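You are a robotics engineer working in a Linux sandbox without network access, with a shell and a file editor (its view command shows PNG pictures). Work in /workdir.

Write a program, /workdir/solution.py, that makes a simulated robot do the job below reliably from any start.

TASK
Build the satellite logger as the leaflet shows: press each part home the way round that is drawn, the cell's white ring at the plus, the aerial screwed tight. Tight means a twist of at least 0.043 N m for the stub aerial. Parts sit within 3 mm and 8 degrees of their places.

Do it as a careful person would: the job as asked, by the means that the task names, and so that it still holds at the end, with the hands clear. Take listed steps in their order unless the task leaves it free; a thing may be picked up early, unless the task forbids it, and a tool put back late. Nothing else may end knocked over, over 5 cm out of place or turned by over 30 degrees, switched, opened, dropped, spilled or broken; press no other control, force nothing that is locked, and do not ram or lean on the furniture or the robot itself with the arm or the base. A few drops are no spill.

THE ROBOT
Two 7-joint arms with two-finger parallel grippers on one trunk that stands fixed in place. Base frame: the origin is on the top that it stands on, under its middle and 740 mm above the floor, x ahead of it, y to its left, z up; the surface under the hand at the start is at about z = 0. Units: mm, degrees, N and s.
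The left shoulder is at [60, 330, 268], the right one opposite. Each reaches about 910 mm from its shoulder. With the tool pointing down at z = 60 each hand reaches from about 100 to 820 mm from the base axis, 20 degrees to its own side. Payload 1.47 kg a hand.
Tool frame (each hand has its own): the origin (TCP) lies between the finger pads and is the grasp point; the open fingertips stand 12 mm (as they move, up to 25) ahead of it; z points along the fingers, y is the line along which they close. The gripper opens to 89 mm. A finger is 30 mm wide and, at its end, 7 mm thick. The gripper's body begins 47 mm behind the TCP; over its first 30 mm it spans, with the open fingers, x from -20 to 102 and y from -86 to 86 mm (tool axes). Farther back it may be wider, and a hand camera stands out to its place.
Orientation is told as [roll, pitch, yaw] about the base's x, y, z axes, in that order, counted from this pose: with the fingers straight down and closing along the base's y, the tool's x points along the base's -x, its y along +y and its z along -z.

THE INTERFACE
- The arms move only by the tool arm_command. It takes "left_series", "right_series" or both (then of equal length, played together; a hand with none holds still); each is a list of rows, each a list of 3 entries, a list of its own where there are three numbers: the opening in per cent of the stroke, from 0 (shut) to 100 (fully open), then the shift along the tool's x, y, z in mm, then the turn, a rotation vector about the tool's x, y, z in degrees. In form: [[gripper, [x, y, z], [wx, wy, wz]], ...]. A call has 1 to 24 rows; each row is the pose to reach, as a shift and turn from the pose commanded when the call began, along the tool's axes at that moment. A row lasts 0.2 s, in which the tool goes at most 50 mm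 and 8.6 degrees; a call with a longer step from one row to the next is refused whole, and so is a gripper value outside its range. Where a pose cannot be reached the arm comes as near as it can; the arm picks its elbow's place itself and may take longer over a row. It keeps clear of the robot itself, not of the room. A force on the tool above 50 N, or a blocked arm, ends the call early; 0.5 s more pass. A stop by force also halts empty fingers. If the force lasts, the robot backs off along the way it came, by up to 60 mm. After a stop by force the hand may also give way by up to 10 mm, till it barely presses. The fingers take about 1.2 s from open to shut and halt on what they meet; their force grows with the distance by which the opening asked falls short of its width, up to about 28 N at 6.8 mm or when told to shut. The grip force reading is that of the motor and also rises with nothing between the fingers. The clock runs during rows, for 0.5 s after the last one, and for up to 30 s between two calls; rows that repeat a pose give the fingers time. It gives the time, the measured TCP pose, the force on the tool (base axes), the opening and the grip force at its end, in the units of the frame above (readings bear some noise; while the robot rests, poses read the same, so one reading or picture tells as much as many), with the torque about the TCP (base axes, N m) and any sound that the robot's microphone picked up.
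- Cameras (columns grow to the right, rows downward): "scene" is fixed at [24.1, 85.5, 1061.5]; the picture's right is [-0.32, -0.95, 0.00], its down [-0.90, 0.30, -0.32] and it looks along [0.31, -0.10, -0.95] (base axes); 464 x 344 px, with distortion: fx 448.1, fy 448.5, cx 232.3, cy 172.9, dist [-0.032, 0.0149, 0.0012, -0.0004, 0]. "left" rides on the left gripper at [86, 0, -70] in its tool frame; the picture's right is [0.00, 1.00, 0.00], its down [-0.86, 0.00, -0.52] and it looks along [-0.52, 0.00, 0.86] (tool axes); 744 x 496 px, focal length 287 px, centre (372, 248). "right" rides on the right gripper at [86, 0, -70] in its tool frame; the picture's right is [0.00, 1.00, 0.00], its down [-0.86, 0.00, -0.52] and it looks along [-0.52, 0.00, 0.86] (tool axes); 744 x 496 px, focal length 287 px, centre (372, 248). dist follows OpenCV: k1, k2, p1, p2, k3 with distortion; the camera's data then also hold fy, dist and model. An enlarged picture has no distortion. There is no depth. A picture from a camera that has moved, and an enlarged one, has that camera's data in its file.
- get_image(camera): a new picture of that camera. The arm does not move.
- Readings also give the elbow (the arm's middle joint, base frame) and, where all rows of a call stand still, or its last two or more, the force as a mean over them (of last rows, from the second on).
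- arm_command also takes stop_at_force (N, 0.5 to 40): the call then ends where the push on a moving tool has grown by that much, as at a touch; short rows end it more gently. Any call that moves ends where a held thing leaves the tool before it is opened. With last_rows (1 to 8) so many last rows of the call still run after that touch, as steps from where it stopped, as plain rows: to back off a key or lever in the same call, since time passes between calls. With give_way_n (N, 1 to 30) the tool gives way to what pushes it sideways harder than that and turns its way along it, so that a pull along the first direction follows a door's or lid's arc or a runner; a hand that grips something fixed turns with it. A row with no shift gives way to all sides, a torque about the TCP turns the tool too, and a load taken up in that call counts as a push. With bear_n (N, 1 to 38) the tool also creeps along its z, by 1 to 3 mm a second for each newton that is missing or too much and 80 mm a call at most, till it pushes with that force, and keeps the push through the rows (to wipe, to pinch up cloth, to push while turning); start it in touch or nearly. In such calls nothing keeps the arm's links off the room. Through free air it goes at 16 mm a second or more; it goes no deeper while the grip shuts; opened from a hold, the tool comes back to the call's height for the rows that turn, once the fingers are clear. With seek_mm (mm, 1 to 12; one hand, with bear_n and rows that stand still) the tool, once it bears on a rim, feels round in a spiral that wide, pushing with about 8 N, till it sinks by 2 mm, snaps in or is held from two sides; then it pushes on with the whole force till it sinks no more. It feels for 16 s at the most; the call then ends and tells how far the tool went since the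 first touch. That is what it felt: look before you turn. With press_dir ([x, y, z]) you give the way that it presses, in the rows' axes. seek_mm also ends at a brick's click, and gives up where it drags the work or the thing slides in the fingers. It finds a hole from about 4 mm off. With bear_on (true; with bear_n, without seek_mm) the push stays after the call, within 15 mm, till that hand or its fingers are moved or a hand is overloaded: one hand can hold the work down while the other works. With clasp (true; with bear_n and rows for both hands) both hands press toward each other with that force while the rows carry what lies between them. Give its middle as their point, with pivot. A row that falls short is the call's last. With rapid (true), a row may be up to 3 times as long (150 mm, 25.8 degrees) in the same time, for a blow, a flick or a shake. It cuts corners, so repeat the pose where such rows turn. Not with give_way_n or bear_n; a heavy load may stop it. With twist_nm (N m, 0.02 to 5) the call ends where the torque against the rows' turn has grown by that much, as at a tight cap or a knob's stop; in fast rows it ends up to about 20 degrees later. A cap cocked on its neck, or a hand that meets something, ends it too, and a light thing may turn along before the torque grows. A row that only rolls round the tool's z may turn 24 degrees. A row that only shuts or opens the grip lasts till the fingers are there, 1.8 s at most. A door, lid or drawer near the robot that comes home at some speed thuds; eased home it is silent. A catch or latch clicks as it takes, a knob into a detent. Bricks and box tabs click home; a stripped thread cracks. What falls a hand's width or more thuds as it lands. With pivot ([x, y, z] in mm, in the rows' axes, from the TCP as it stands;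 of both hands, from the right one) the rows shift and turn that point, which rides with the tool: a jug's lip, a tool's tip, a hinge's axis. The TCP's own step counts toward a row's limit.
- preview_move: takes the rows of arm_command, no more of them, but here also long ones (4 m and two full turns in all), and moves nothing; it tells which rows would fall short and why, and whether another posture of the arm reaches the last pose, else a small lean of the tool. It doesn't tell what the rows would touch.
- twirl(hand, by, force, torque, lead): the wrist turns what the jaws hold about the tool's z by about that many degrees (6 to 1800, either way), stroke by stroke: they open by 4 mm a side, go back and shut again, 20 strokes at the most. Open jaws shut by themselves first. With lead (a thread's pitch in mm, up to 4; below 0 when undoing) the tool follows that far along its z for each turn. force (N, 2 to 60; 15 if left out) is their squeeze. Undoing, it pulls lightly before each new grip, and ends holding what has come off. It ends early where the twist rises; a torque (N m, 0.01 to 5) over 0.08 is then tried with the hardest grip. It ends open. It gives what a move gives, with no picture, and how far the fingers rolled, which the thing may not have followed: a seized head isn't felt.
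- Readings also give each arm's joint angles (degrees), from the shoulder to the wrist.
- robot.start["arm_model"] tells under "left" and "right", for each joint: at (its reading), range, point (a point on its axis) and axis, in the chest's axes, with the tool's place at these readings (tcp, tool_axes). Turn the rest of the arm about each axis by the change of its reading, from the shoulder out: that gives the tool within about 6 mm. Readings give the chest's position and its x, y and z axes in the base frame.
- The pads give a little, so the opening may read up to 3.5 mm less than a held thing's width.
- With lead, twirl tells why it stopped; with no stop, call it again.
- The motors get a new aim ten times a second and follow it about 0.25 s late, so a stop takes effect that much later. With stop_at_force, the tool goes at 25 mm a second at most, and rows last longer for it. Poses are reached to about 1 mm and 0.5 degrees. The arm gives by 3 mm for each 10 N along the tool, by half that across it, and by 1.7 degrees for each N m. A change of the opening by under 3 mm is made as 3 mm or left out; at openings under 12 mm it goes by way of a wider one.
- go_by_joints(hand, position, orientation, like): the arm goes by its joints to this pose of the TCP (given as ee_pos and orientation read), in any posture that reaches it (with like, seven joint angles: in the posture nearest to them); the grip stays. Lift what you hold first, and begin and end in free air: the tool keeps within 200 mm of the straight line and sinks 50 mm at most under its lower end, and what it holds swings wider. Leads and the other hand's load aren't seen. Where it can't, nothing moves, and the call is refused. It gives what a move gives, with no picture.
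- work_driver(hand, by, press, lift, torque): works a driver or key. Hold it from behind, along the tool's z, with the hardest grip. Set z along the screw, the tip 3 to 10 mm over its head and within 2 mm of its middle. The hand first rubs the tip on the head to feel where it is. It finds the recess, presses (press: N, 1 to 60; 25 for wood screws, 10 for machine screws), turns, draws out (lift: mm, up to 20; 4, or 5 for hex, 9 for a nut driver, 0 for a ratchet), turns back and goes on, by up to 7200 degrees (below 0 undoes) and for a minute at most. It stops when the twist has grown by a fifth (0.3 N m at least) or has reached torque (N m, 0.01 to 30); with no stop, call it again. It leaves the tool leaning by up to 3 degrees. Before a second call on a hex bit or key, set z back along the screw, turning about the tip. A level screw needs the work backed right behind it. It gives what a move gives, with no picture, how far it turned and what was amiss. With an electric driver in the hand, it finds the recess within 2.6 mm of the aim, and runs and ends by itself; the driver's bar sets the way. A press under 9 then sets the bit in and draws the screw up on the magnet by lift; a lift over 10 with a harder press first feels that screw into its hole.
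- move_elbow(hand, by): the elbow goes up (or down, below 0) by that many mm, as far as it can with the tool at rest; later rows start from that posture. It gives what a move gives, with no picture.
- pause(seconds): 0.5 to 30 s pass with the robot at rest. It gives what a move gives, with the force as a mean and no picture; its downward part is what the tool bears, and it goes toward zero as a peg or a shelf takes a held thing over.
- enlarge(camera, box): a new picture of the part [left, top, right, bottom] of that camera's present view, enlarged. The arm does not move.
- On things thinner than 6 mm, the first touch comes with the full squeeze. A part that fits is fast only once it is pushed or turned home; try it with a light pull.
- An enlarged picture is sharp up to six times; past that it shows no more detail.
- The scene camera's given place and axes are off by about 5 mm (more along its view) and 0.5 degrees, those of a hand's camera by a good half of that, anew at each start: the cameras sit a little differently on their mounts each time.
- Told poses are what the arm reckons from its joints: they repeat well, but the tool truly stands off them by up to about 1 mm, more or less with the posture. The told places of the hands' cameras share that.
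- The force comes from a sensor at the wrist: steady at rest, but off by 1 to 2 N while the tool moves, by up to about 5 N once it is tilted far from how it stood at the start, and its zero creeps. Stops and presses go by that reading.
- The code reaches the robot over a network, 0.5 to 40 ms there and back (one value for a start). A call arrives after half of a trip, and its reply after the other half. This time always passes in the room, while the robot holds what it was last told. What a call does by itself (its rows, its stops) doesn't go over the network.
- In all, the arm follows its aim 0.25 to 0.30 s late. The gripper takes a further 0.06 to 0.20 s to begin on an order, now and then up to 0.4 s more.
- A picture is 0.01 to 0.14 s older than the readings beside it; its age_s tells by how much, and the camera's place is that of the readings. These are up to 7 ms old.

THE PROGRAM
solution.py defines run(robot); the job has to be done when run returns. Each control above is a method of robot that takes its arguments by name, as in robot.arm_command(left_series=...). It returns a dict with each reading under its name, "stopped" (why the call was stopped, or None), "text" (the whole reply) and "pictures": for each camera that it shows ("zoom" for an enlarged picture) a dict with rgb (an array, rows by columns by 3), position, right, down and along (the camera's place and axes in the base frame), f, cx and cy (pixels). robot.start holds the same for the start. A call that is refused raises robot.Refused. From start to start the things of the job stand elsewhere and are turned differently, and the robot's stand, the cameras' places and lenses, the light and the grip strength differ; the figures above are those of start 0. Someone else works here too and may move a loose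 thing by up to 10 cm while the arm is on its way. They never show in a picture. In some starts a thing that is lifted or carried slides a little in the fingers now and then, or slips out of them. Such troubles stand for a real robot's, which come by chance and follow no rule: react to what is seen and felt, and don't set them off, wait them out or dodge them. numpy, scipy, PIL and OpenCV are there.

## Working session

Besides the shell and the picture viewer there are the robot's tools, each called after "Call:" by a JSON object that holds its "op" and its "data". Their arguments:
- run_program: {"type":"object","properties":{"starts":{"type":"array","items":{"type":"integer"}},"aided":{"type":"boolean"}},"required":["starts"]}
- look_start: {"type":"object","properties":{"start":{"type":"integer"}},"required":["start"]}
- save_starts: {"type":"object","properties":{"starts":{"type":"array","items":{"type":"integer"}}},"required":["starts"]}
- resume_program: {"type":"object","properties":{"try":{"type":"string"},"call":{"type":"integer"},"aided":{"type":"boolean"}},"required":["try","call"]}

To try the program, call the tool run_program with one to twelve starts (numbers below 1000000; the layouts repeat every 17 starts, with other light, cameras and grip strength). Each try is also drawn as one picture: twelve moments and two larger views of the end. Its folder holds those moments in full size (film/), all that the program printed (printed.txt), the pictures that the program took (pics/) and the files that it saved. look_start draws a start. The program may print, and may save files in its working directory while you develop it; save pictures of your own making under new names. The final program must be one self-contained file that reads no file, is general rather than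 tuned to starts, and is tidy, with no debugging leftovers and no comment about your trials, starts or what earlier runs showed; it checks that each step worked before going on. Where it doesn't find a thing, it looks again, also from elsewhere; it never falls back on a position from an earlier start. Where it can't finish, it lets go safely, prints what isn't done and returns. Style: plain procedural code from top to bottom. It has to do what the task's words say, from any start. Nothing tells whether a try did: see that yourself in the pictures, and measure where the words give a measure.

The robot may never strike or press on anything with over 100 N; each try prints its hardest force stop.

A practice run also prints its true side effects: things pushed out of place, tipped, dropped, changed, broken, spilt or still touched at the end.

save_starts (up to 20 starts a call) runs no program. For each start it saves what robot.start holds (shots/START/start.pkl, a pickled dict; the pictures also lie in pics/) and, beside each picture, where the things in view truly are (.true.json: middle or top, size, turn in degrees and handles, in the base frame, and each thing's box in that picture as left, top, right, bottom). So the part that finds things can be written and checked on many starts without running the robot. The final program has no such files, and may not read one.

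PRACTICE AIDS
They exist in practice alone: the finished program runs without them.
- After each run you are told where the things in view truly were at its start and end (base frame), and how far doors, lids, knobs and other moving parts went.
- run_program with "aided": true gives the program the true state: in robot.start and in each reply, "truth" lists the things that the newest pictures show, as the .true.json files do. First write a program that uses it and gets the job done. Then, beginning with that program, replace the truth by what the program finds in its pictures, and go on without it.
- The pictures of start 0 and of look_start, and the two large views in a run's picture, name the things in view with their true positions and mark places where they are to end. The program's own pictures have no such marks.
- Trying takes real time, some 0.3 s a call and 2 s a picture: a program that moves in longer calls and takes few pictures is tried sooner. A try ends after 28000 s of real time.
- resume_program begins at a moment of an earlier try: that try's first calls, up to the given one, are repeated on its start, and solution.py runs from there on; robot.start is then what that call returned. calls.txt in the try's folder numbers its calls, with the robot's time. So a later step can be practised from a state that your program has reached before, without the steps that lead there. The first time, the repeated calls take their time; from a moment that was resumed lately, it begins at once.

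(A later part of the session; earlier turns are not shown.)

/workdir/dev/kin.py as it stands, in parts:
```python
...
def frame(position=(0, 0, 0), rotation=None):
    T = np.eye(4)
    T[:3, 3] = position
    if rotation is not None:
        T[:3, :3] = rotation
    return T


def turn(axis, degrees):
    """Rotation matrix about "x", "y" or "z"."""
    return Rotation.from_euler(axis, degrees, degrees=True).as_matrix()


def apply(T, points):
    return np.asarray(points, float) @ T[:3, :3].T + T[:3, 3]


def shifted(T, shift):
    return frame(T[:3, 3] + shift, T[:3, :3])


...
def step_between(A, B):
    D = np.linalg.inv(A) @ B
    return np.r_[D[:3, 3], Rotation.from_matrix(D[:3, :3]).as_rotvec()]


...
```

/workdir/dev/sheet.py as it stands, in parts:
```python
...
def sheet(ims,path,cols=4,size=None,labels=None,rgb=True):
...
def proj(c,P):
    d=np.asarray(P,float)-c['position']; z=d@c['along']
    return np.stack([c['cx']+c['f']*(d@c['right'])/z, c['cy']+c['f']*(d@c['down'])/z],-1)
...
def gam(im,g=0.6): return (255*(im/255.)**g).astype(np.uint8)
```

View /workdir/tmp/a.png

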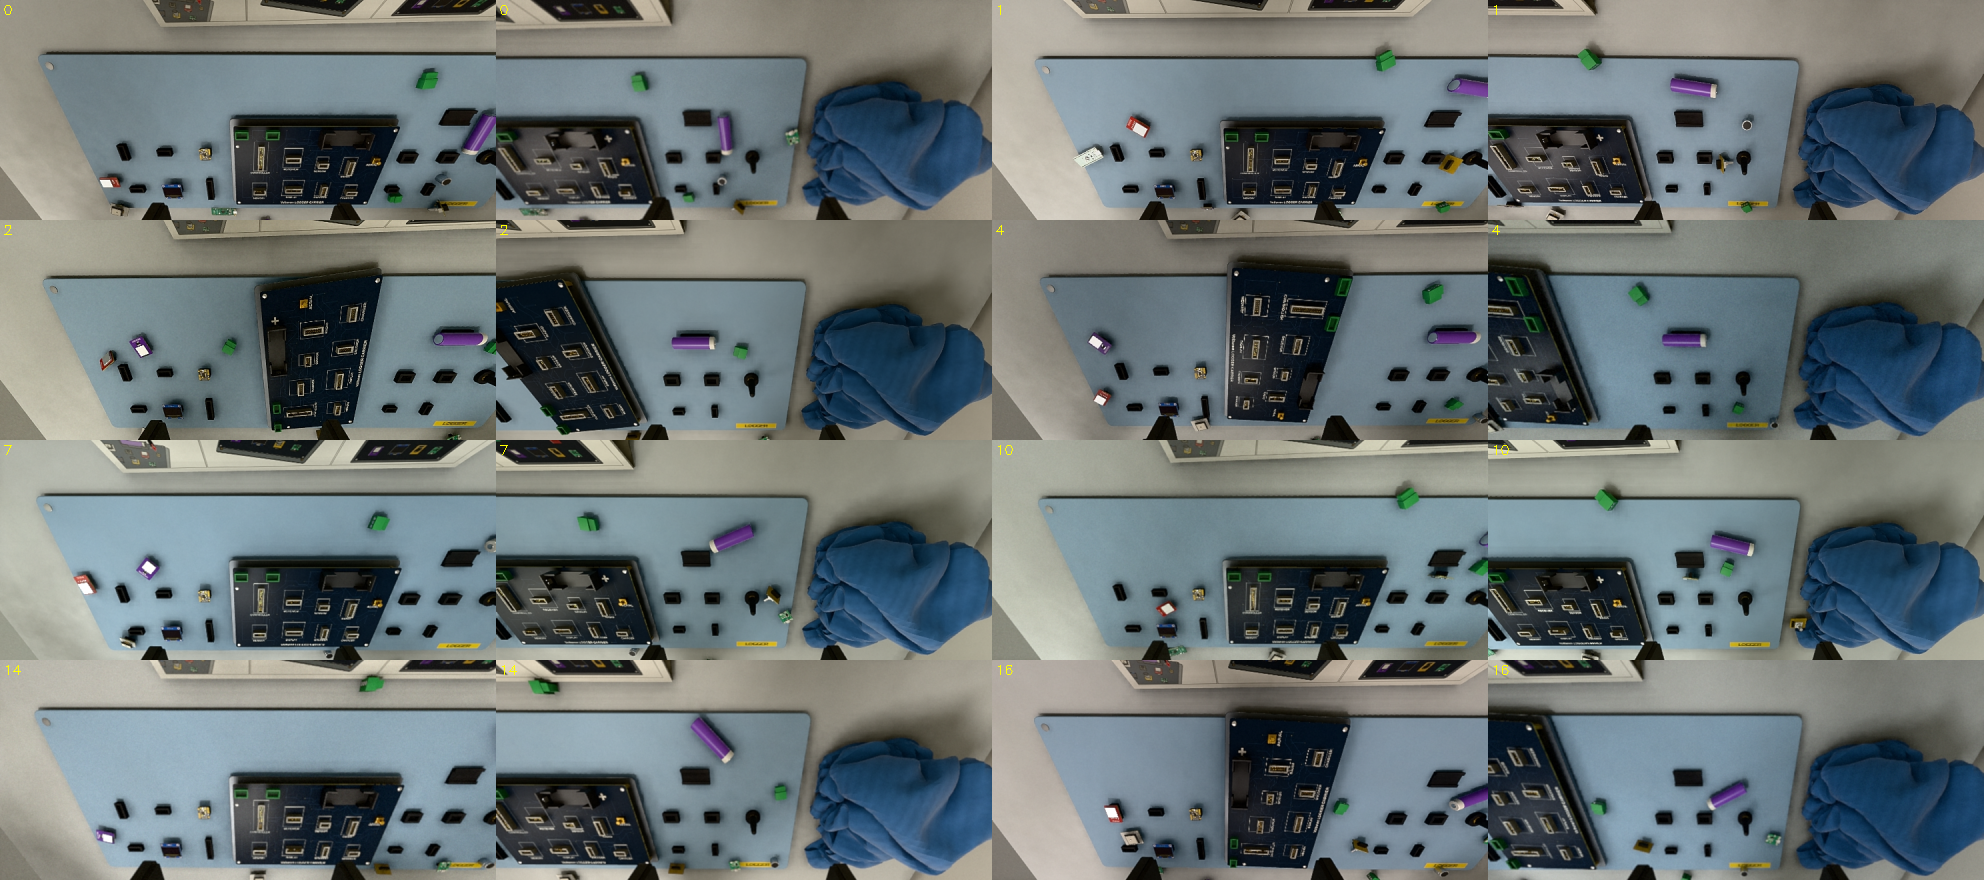

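View /workdir/tmp/b.png

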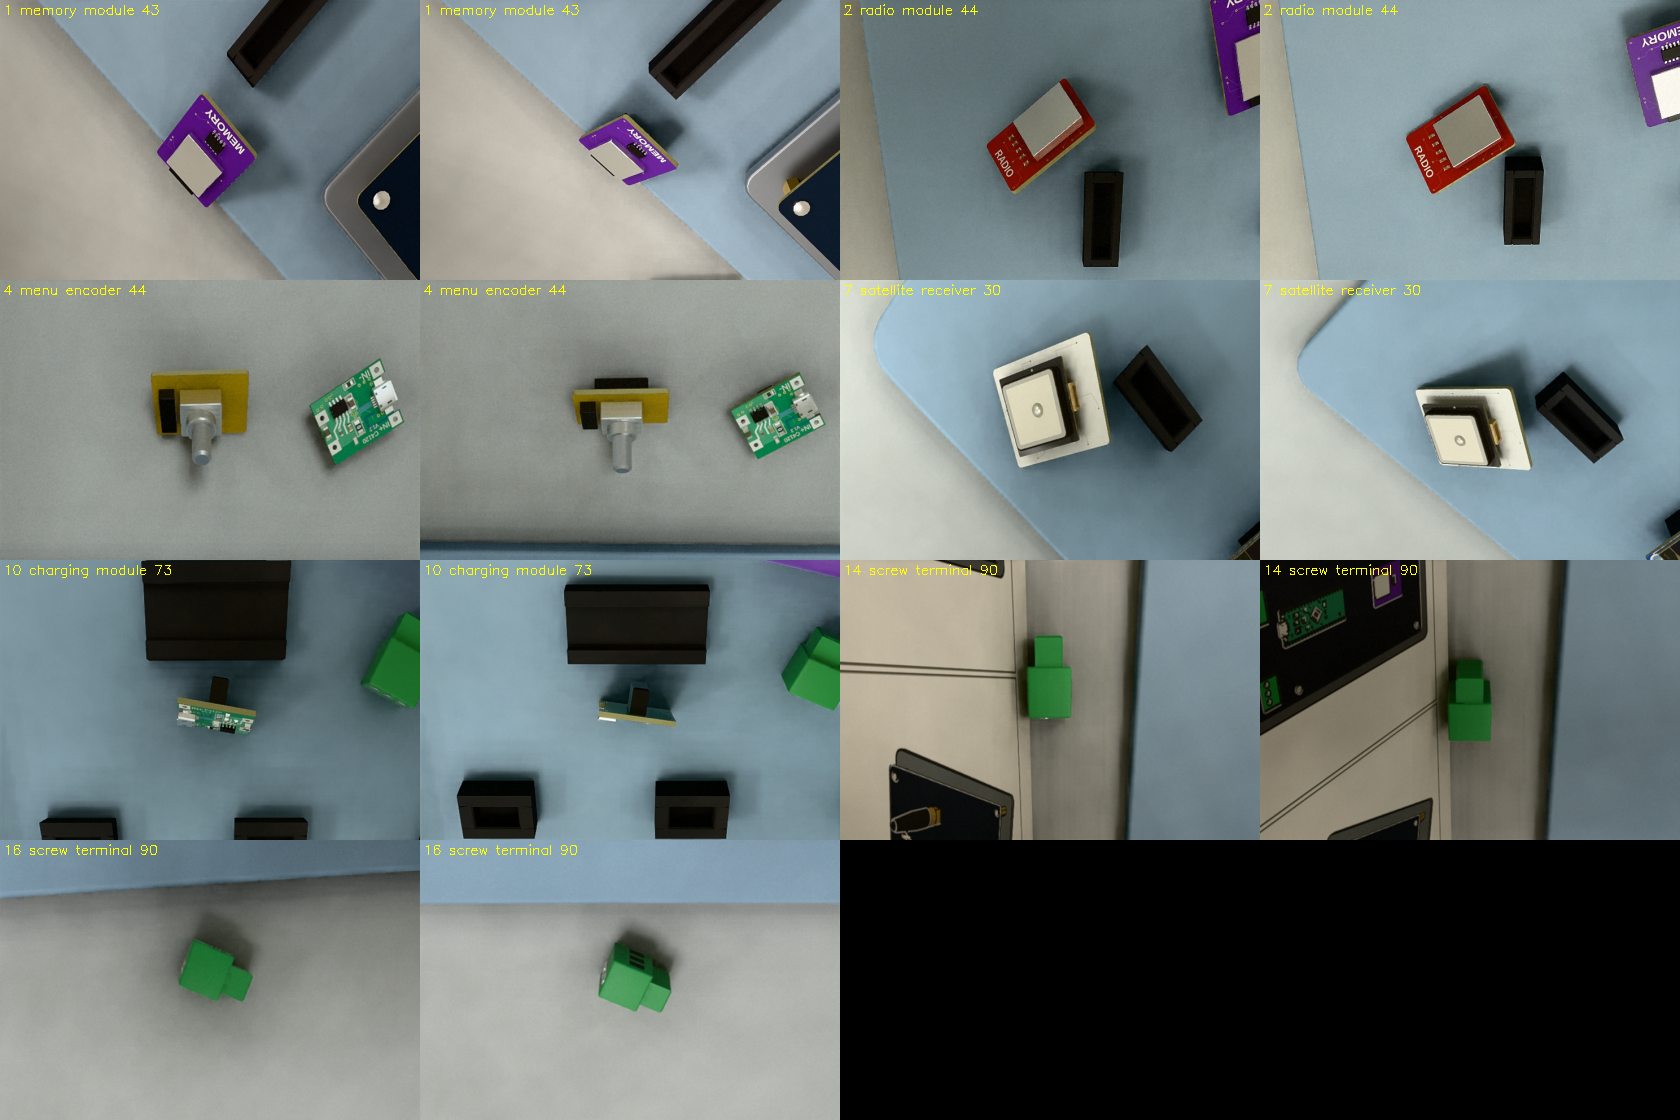

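```bash
cd /workdir; cat > dev/vis.py <<'EOF'


# ---------------------------------------------------------------- solid models

def box(colour, x, y, width, depth, low, high, sides=4):
    return SimpleNamespace(colour=colour, sides=sides, middle=np.array([x, y, (low + high) / 2]),
                           half=np.array([width, depth, high - low]) / 2)


def rod(colour, x, y, diameter, low, high):
    return box(colour, x, y, diameter, diameter, low, high, sides=20)


def outline_of(solid):
    """Corners of a solid's cross-section and the outward normals of its sides."""
    if solid.sides == 4:
        corners = np.array([[1.0, -1], [1, 1], [-1, 1], [-1, -1]])
    else:
        angles = np.arange(solid.sides) * 2 * np.pi / solid.sides
        corners = np.c_[np.cos(angles), np.sin(angles)]
    corners = corners * solid.half[:2]
    runs = np.roll(corners, -1, axis=0) - corners
    normals = np.c_[runs[:, 1], -runs[:, 0], 0 * runs[:, 0]] / np.linalg.norm(runs, axis=1)[:, None]
    return np.c_[corners, 0 * corners[:, 0]], normals


def spread(length, spacing):
    count = max(1, int(round(length / spacing)))
    return (np.arange(count) + 0.5) / count


def build(solids, spacing=1.0):
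    """Planes of each solid, and sample points along the edges and on the faces."""
    up = np.array([0, 0, 1.0])
    planes, edges, faces = [], [], []
    for index, solid in enumerate(solids):
        corners, normals = outline_of(solid)
        lift = solid.half[2] * up
        normal = np.vstack([normals, up, -up])
        offset = np.r_[(normals * corners).sum(1), lift[2], lift[2]] + normal @ solid.middle
        planes.append((normal, offset - 0.01))
        for k, (a, n) in enumerate(zip(corners + solid.middle, normals)):
            run = corners[(k + 1) % solid.sides] - corners[k]
            length = np.linalg.norm(run)
            for t in spread(length, spacing):
                edges += [np.r_[a + t * run + s * lift, run / length, n, s * up, index] for s in (1, -1)]
            if lift[2] > 0.5:
                edges += [np.r_[a + (2 * t - 1) * lift, up, n, normals[k - 1], index] for t in spread(2 * lift[2], spacing)]
                along, upward = spread(length, 2 * spacing), spread(2 * lift[2], 2 * spacing)
                area = length * 2 * lift[2] / len(along) / len(upward)
                faces += [np.r_[a + s * run + (2 * t - 1) * lift, n, area, index] for s in along for t in upward]
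        xs, ys = (2 * spread(2 * half, 2 * spacing) - 1 for half in solid.half[:2])
        area = 4 * solid.half[0] * solid.half[1] / len(xs) / len(ys)
        faces += [np.r_[solid.middle + solid.half * (x, y, s), s * up, area, index]
                  for x in xs for y in ys for s in (1, -1) if solid.sides == 4 or np.hypot(x, y) < 1]
    model = SimpleNamespace(solids=solids, planes=planes, edges=np.array(edges), faces=np.array(faces))
    model.faces = model.faces[~hidden(model, model.faces[:, :3], model.faces[:, :3] + 0.3 * model.faces[:, 3:6])]
    model.hull = model.edges[ConvexHull(model.edges[:, :3]).vertices, :3]
    return model


def hidden(model, points, eye):
    """Which of the points a solid of the model hides from the eye."""
    result = np.zeros(len(points), bool)
    for normal, offset in model.planes:
        rate = (eye - points) @ normal.T
        rate[np.abs(rate) < 1e-9] = 1e-9
        t = (offset - points @ normal.T) / rate
        enter = np.where(rate < 0, t, 0).max(1).clip(0)
        result |= np.where(rate > 0, t, 1).min(1).clip(None, 1) > enter
    return result


# ---------------------------------------------------------------- pictures

def project(view, points):
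    """Array positions (column, row) and depths of points in the base frame."""
    local = (points - view.pose[:3, 3]) @ view.pose[:3, :3]
    depth = np.maximum(local[..., 2], 1e-3)
    return view.f * local[..., :2] / depth[..., None] + view.centre, depth


def inside(view, pixels, margin=0):
    rows, columns = view.rgb.shape[:2]
    return (pixels >= margin).all(-1) & (pixels[..., 0] <= columns - 1 - margin) & (pixels[..., 1] <= rows - 1 - margin)


def sample(image, pixels, mode=cv2.INTER_LINEAR):
    return cv2.remap(image, pixels.astype(np.float32), None, mode, borderMode=cv2.BORDER_REPLICATE)


def edge_offsets(model, T, view, reach, blockers):
    """How far the picture's edges lie from the outlines of the model's solids, in mm across the view."""
    eye = apply(np.linalg.inv(T), view.pose[:3, 3])
    sight = eye - model.edges[:, :3]
    facing = (sight * model.edges[:, 6:9]).sum(1) > 0
    edges = model.edges[facing != ((sight * model.edges[:, 9:12]).sum(1) > 0)]
    pixels, depth = project(view, apply(T, edges[:, :3]))
    edges = edges[inside(view, pixels, 3 + reach * np.median(view.f / depth))]
    normals = np.cross(edges[:, 3:6], eye - edges[:, :3])
    normals /= np.linalg.norm(normals, axis=1)[:, None]
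    normals *= np.sign((normals * (edges[:, 6:9] + edges[:, 9:12])).sum(1))[:, None]
    points = apply(T, edges[:, :3])
    seen = ~hidden(model, edges[:, :3], eye)
    for other, pose in view.blockers + blockers:
        back = np.linalg.inv(pose)
        seen &= ~hidden(other, apply(back, points), apply(back, view.pose[:3, 3]))
    if not seen.any():
        return None
    edges, points, normals = edges[seen], points[seen], normals[seen] @ T[:3, :3].T
    steps = np.linspace(-1.25, 1.25, 31) * reach
    pixels = project(view, points[:, None] + steps[:, None] * normals[:, None])[0]
    way = pixels[:, -1:] - pixels[:, :1]
    way /= np.linalg.norm(way, axis=2, keepdims=True)
    slope = sample(view.slopes[0], pixels) * way[..., :1] + sample(view.slopes[1], pixels) * way[..., 1:]
    shade = np.array([SHADE.get(model.solids[int(k)].colour, 0) for k in edges[:, 12]])[:, None]
    strength = np.where(shade == 0, np.sqrt((slope ** 2).mean(2)), (-shade * slope.mean(2)).clip(0))
    left, peak, right = strength[:, :-2], strength[:, 1:-1], strength[:, 2:]
    merit = np.sqrt(peak) * ((peak > left) & (peak >= right)) * np.exp(-(steps[1:-1] / reach) ** 2)
    rows, best = np.arange(len(edges)), merit.argmax(1)
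    left, peak, right = left[rows, best], peak[rows, best], right[rows, best]
    fine = (right - left) / np.maximum(2 * (2 * peak - left - right), 1e-6)
    offsets = steps[1:-1][best] + fine.clip(-0.5, 0.5) * (steps[1] - steps[0])
    weights = (merit.max(1) > 0) * peak ** 2 / (peak ** 2 + 9)
    return SimpleNamespace(edges=edges, points=points, normals=normals, offsets=offsets, weights=weights)


def moved(T, step, axes):
    """T shifted, and turned about its own origin, along the given axes."""
    return frame(T[:3, 3] + axes @ step[:3], Rotation.from_rotvec(axes @ step[3:6]).as_matrix() @ T[:3, :3])


def refine(model, T, views, reaches, freedom=(20, 20, 20, 30, 30, 30), axes=np.eye(3), blockers=(), prior=None):
    """Pose at which the model's outlines lie on the edges in the views, and the share of them that do.

    freedom is how far (mm, degrees) the pose is expected to differ from the prior along the axes.
    Each of several views may also shift a little by itself, as the arm's readings do.
    """
    prior = T if prior is None else prior
    stiffness = 1 / np.r_[freedom[:3], np.radians(freedom[3:]), np.full(3 * len(views), 0.4 if len(views) > 1 else 1e-3)] ** 2
    drift, share = np.zeros((len(views), 3)), 0.0
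    for reach in reaches:
        blocks, offsets, weights = [], [], []
        for k, view in enumerate(views):
            found = edge_offsets(model, shifted(T, drift[k]), view, reach, list(blockers))
            if found:
                block = np.zeros((len(found.offsets), len(stiffness)))
                block[:, :3] = found.normals @ axes
                block[:, 3:6] = np.cross(found.points - T[:3, 3], found.normals) @ axes
                block[:, 6 + 3 * k:9 + 3 * k] = found.normals
                blocks.append(block)
                offsets.append(found.offsets)
                weights.append(found.weights)
        if not blocks:
            return T, 0.0
        J, offsets, weights = np.vstack(blocks), np.concatenate(offsets), np.concatenate(weights)
        spin = Rotation.from_matrix(T[:3, :3] @ prior[:3, :3].T).as_rotvec()
        so_far = np.r_[(T[:3, 3] - prior[:3, 3]) @ axes, spin @ axes, drift.ravel()]
        step = np.zeros(len(stiffness))
        for width in (0.7, 0.5, 0.35, 0.25, 0.25):
            w = weights / (1 + ((offsets - J @ step) / (width * reach)) ** 2) ** 2 / max(0.4, reach / 2) ** 2
            step = np.linalg.solve((J.T * w) @ J + np.diag(stiffness), (J.T * w) @ offsets - stiffness * so_far)
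        T, drift = moved(T, step, axes), drift + step[6:].reshape(-1, 3)
        share = float(np.mean(weights * (np.abs(offsets - J @ step) < 0.4 * reach)))
    return T, share


SHADE = {"white": 1, "silk": 1, "black": -1}


def make_view(picture, correction=np.eye(4), blockers=()):
    axes = np.c_[picture["right"], picture["down"], picture["along"]]
    told = frame(picture["position"], Rotation.from_matrix(axes).as_matrix())
    smooth = cv2.GaussianBlur(picture["rgb"].astype(np.float32), (0, 0), 0.9)
    return SimpleNamespace(rgb=picture["rgb"], f=picture["f"], centre=np.array([picture["cx"], picture["cy"]]) - 0.5,
                           told=told, pose=told @ correction, blockers=list(blockers),
                           slopes=[cv2.Sobel(smooth, -1, dx, 1 - dx, scale=1 / 8) for dx in (1, 0)])
EOF
cat > dev/off.py <<'EOF'
import sys; sys.path.insert(0,'/workdir/dev')
import pickle, time
from scipy.spatial import ConvexHull
from sheet import sheet, rect, gam
np.set_printoptions(suppress=True, precision=2, linewidth=170)
def load(*names):
    for n in names: exec(open(f'/workdir/dev/{n}.py').read(), globals())
def cam(view): return dict(position=view.pose[:3,3], right=view.pose[:3,0], down=view.pose[:3,1], along=view.pose[:3,2], f=view.f, cx=view.centre[0], cy=view.centre[1], rgb=view.rgb)
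def overlay(model,T,view,reach=0.5,crop=None,g=0.7,blockers=()):
    im=gam(view.rgb,g).copy(); f=edge_offsets(model,T,view,reach,list(blockers))
    s=1
    if crop:
        c,d=project(view,T[:3,3]+T[:3,:3]@model.hull.mean(0)); r=crop*view.f/d; s=200/r
        M=np.array([[s,0,200-s*c[0]],[0,s,200-s*c[1]]]); im=cv2.warpAffine(im,M,(400,400),flags=cv2.INTER_CUBIC)
    if f:
        px=project(view,f.points)[0]
        if crop: px=px*s+M[:,2]
        for p,o,w in zip(px,f.offsets,f.weights):
            cv2.circle(im,(int(p[0]*16),int(p[1]*16)),16,(0,255,0) if w>0.4 and abs(o)<0.2 else (255,0,0),-1,cv2.LINE_AA,4)
    return im
def fit_dims(solids, obs, spacing, reach, free, stiff=0.5, drift=0.4, blockers=()):
    """obs: list of [T, views, drift]; free: dict solid index -> string of which among 'xywdlh' may change"""
    model=build(solids,spacing); P=6*len(solids); H=np.eye(P)/stiff**2; g=np.zeros(P)
    mask=np.array([c in free.get(i,'') for i in range(len(solids)) for c in 'xywdlh'])
    res=[]
    for ob in obs:
        T,views=ob[0],ob[1]; n=6+3*len(views); rows=[];o=[];w=[]
        if len(ob)<3: ob.append(np.zeros((len(views),3)))
        for k,v in enumerate(views):
            f=edge_offsets(model,shifted(T,ob[2][k]),v,reach,list(blockers))
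            if not f: continue
            B=np.zeros((len(f.offsets),n+P)); B[:,:3]=f.normals; B[:,3:6]=np.cross(f.points-T[:3,3],f.normals); B[:,6+3*k:9+3*k]=f.normals
            nl=f.normals@T[:3,:3]
            for r,(e,m) in enumerate(zip(f.edges,nl)):
                i=int(e[12]); s=solids[i]; a=(e[:3]-s.middle)/s.half
                B[r,n+6*i:n+6*i+6]=[m[0],m[1],m[0]*a[0]/2,m[1]*a[1]/2,m[2]*(1-a[2])/2,m[2]*(1+a[2])/2]
                if s.half[2]<0.3: B[r,n+6*i+4:n+6*i+6]=[0,m[2]]
                if s.sides>4: B[r,n+6*i+2]+=B[r,n+6*i+3]; B[r,n+6*i+3]=0
            rows.append(B);o.append(f.offsets);w.append(f.weights)
        if not rows: continue
        B=np.vstack(rows); B[:,n:]*=mask; o=np.concatenate(o); w=np.concatenate(w)/(1+(o/(0.45*reach))**2)**2/0.3**2
        A=(B.T*w)@B; b=(B.T*w)@o
        A[:n,:n]+=np.diag(np.r_[[1e-3]*6,[1/drift**2 if len(views)>1 else 1e6]*(n-6)]); b[6:n]-=ob[2].ravel()/drift**2
        Ai=np.linalg.inv(A[:n,:n]); H+=A[n:,n:]-A[n:,:n]@Ai@A[:n,n:]; g+=b[n:]-A[n:,:n]@Ai@b[:n]
        res.append((ob,Ai,A[:n,n:],b[:n]))
    d=np.linalg.solve(H,g)
    for ob,Ai,C,b in res:
        st=Ai@(b-C@d); ob[0]=moved(ob[0],st,np.eye(3)); ob[2]=ob[2]+st[6:].reshape(-1,3)
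    for s,e in zip(solids,d.reshape(-1,6)):
        if s.half[2]<0.3: e[4]=e[5]
        if s.sides>4: e[3]=e[2]
        s.middle=s.middle+[e[0],e[1],(e[4]+e[5])/2]; s.half=s.half+[e[2]/2,e[3]/2,(e[5]-e[4])/2]
    return np.abs(d).max()
def show(solids,idx=None):
    for i,s in enumerate(solids):
        if idx is None or i in idx: print(i,s.colour,'rod' if s.sides>4 else 'box',np.round([s.middle[0],s.middle[1],2*s.half[0],2*s.half[1],s.middle[2]-s.half[2],s.middle[2]+s.half[2]],2))
EOF
cat > tmp/c1.py <<'EOF'
exec(open('dev/off.py').read()); load('kin','vis')
o=pickle.load(open('runs/005_start0/carr.pkl','rb'))
c=pickle.load(open('runs/007_start0/cal.pkl','rb'))
pics=[x[1] for x in o[1:]]+[x[2] for x in c if x[0]=='left']
# silk outlines: centre x, y, w, d (rough)
silk={'controller':(-86,26,24,56),'receiver':(-32,24,31,37),'sensor':(21,13,21,25),'radio':(69,7,25,35),'memory':(-86,-45,27,33),'display':(-23,-41,39.5,37.5),'encoder':(34,-43,25,33),'charger':(86,-47,23,28)}
sock={'controller':(10.5,47),'receiver':(25,10.5),'sensor':(17,10.5),'radio':(10.5,27),'memory':(22.5,10.5),'display':(30.5,10.5),'encoder':(10.5,22.5),'charger':(20,10.5)}
S=[]
for n,(x,y,w,d) in silk.items():
    S+=[box('silk',x+s*w/2,y,0.6,d,-0.03,0.03) for s in (-1,1)]+[box('silk',x,y+s*d/2,w,0.6,-0.03,0.03) for s in (-1,1)]
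for n,(x,y,w,d) in silk.items(): S.append(box('white',x,y,*sock[n],0,9))
S+=[box('green',-116,68,22,13,0,9),box('green',-68,68,22,13,0,9),box('navy',0,0,260,160,-1.6,-0.03)]
m=build(S,2.0)
T0=frame([308,-68,25],turn('z',-90))
views=[make_view(p) for p in pics]
# coarse search by silk brightness
obs=[]
pts=m.faces[(m.faces[:,7]<32)&(m.faces[:,5]>0),:3]
for v in views:
    g=v.rgb.astype(np.float32).mean(2); sc=v.f/project(v,T0[:3,3])[1]
    r=cv2.GaussianBlur(np.clip(g-cv2.GaussianBlur(g,(0,0),2*sc),0,40),(0,0),0.7*sc); best=(-1,None)
    for dx in np.arange(-8,8.1,1):
      for dy in np.arange(-8,8.1,1):
        for dz in (-4,-2,0,2,4):
            T=shifted(T0,[dx,dy,dz]); px=project(v,apply(T,pts))[0]; k=inside(v,px)
            s=sample(r,px[k][None]).mean()
            if s>best[0]: best=(s,T)
    T,sh=refine(m,best[1],[v],(3,2,2,1.5,1,1),freedom=(5,5,5,1,1,1)); print(np.round(step_between(T0,T)*[1,1,1,57,57,57],1),round(sh,2),end=';')
    obs.append([T,[v]])
pickle.dump((S,obs),open('tmp/c1.pkl','wb'))
sheet([overlay(m,obs[k][0],views[k]) for k in (0,2,15,17)],'tmp/a.png',2)
EOF
python3 tmp/c1.py
```

```text
Traceback (most recent call last):
  File "/workdir/tmp/c1.py", line 1, in <module>
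    exec(open('dev/off.py').read()); load('kin','vis')
    ~~~~^^^^^^^^^^^^^^^^^^^^^^^^^^^
  File "<string>", line 5, in <module>
NameError: name 'np' is not defined
```

View /workdir/tmp/a.png

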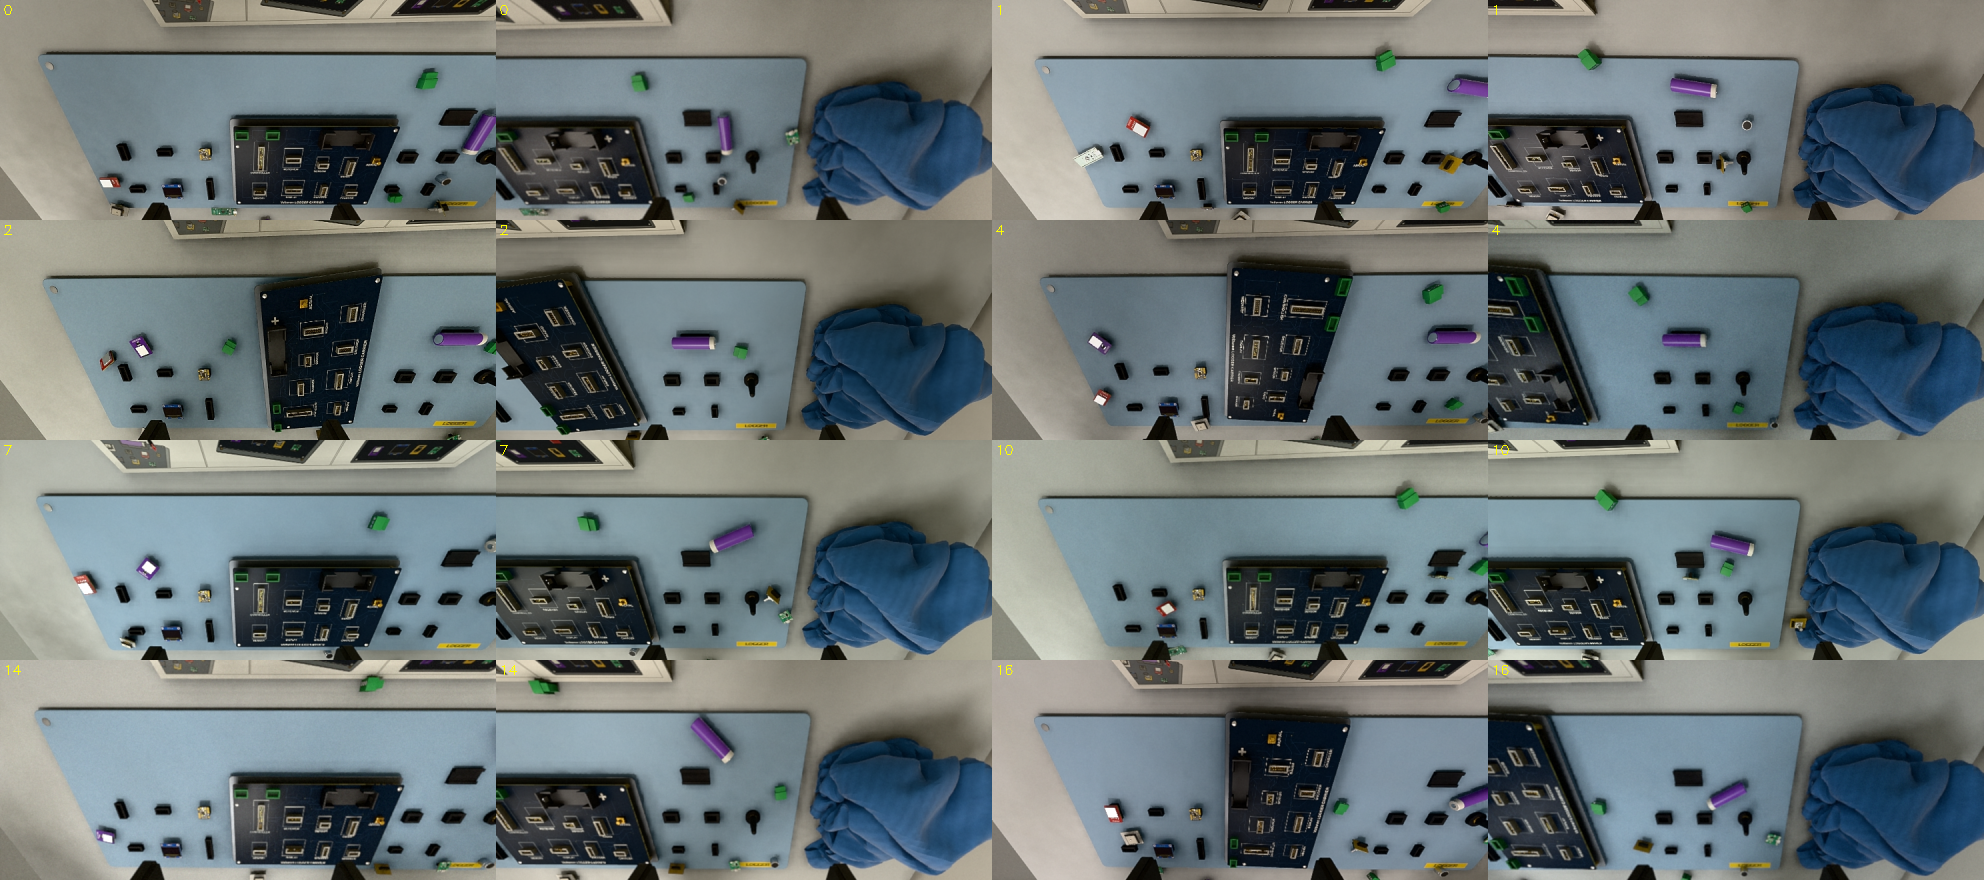

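```bash
cd /workdir && ls dev tmp runs && cat dev/kin.py
```

```text
dev:
base.py
carr.py
close.py
grip.py
kin.py
leaf.py
mot0.py
off.py
sheet.py
t1.py
t2.py
t3.py
t4.py
t5.py
vis.py

runs:
002_start0
003_start0
004_start0
005_start0
006_start0
007_start0
008_start0
009_start12
009_start7
010_start0
010_start1
010_start10
010_start14
010_start16
010_start2
010_start4
010_start7
011_start0

tmp:
a.png
b.png
c.png
c1.py
k.py
sc0.png
sc1.png
import numpy as np
import cv2
from types import SimpleNamespace
from scipy.spatial.transform import Rotation

HANDS = ("left", "right")
SIDE = {"left": 1, "right": -1}
W = SimpleNamespace()


def frame(position=(0, 0, 0), rotation=None):
    T = np.eye(4)
    T[:3, 3] = position
    if rotation is not None:
        T[:3, :3] = rotation
    return T


def turn(axis, degrees):
    """Rotation matrix about "x", "y" or "z"."""
    return Rotation.from_euler(axis, degrees, degrees=True).as_matrix()


def apply(T, points):
    return np.asarray(points, float) @ T[:3, :3].T + T[:3, 3]


def shifted(T, shift):
    return frame(T[:3, 3] + shift, T[:3, :3])


def nudge(T, step):
    """T moved in its own axes by three shifts (mm) and a rotation vector (rad)."""
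    return T @ frame(step[:3], Rotation.from_rotvec(step[3:]).as_matrix())


def step_between(A, B):
    D = np.linalg.inv(A) @ B
    return np.r_[D[:3, 3], Rotation.from_matrix(D[:3, :3]).as_rotvec()]


def angle_between(a, b):
    return np.degrees(np.arctan2(np.linalg.norm(np.cross(a, b)), np.dot(a, b)))


DOWN = np.diag([-1.0, 1.0, -1.0])


def pointing_down(position, yaw):
    return frame(position, turn("z", yaw) @ DOWN)


def call(name, **arguments):
    reply = getattr(W.robot, name)(**arguments)
    W.readings.update(reply)
    return reply


def tool(hand):
    angles = W.readings[hand + "_orientation"]
    return frame(W.readings[hand + "_ee_pos"], turn("xyz", angles) @ DOWN)


def joints(hand):
    return np.array(W.readings[hand + "_joint angles"], float)


def forward(hand, q):
    """Tool pose and Jacobian at these joint angles."""
    model = W.robot.start["arm_model"][hand]
    T = frame(W.robot.start["chest position"])
    points, axes = [], []
    for point, axis, change in zip(model["point"], model["axis"], np.radians(q - model["at"])):
        points.append(apply(T, point))
        axes.append(T[:3, :3] @ axis)
        R = cv2.Rodrigues(np.array(axis) / np.linalg.norm(axis) * change)[0]
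        T = T @ frame(point - R @ point, R)
    u, _, vt = np.linalg.svd(np.array(model["tool_axes"]).T)
    T = T @ frame(model["tcp"], u @ vt)
    return T, np.hstack([np.cross(axes, T[:3, 3] - points), axes]).T


def inverse(hand, T, q):
    """Joint angles for a tool pose with the elbow up, found from q; None if out of reach."""
    q = np.array(q, float)
    scale = np.array([1, 1, 1, 300, 300, 300])
    for _ in range(40):
        now, J = forward(hand, q)
        spin = cv2.Rodrigues(T[:3, :3] @ now[:3, :3].T)[0].ravel()
        error = np.r_[np.r_[T[:3, 3] - now[:3, 3], spin] * scale, -np.radians(q[2]) * 300]
        if np.linalg.norm(error) < 0.5:
            return q
        J = np.vstack([J * scale[:, None], np.eye(7)[2] * 300])
        step = np.degrees(np.linalg.solve(J.T @ J + 100 * np.eye(7), J.T @ error))
        q += step * min(1, 25 / np.abs(step).max())
    return None


def bearing(hand, position):
    return np.degrees(np.arctan2(position[1] - 330 * SIDE[hand], position[0] - 60))


def posture(hand, T):
    """The natural joint angles for a tool pose; None if out of reach."""
    azimuth = bearing(hand, T[:3, 3])
    level = Rotation.align_vectors([[0, 0, -1]], [T[:3, 2]])[0].as_matrix() @ T[:3, 0]
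    wrist = SIDE[hand] * (np.degrees(np.arctan2(level[1], level[0])) - azimuth)
    q = inverse(hand, T, [-SIDE[hand] * azimuth, 0, 0, 120, 0, 60, wrist])
    if q is not None:
        q[6] = (q[6] + 180) % 360 - 180
    return q
```

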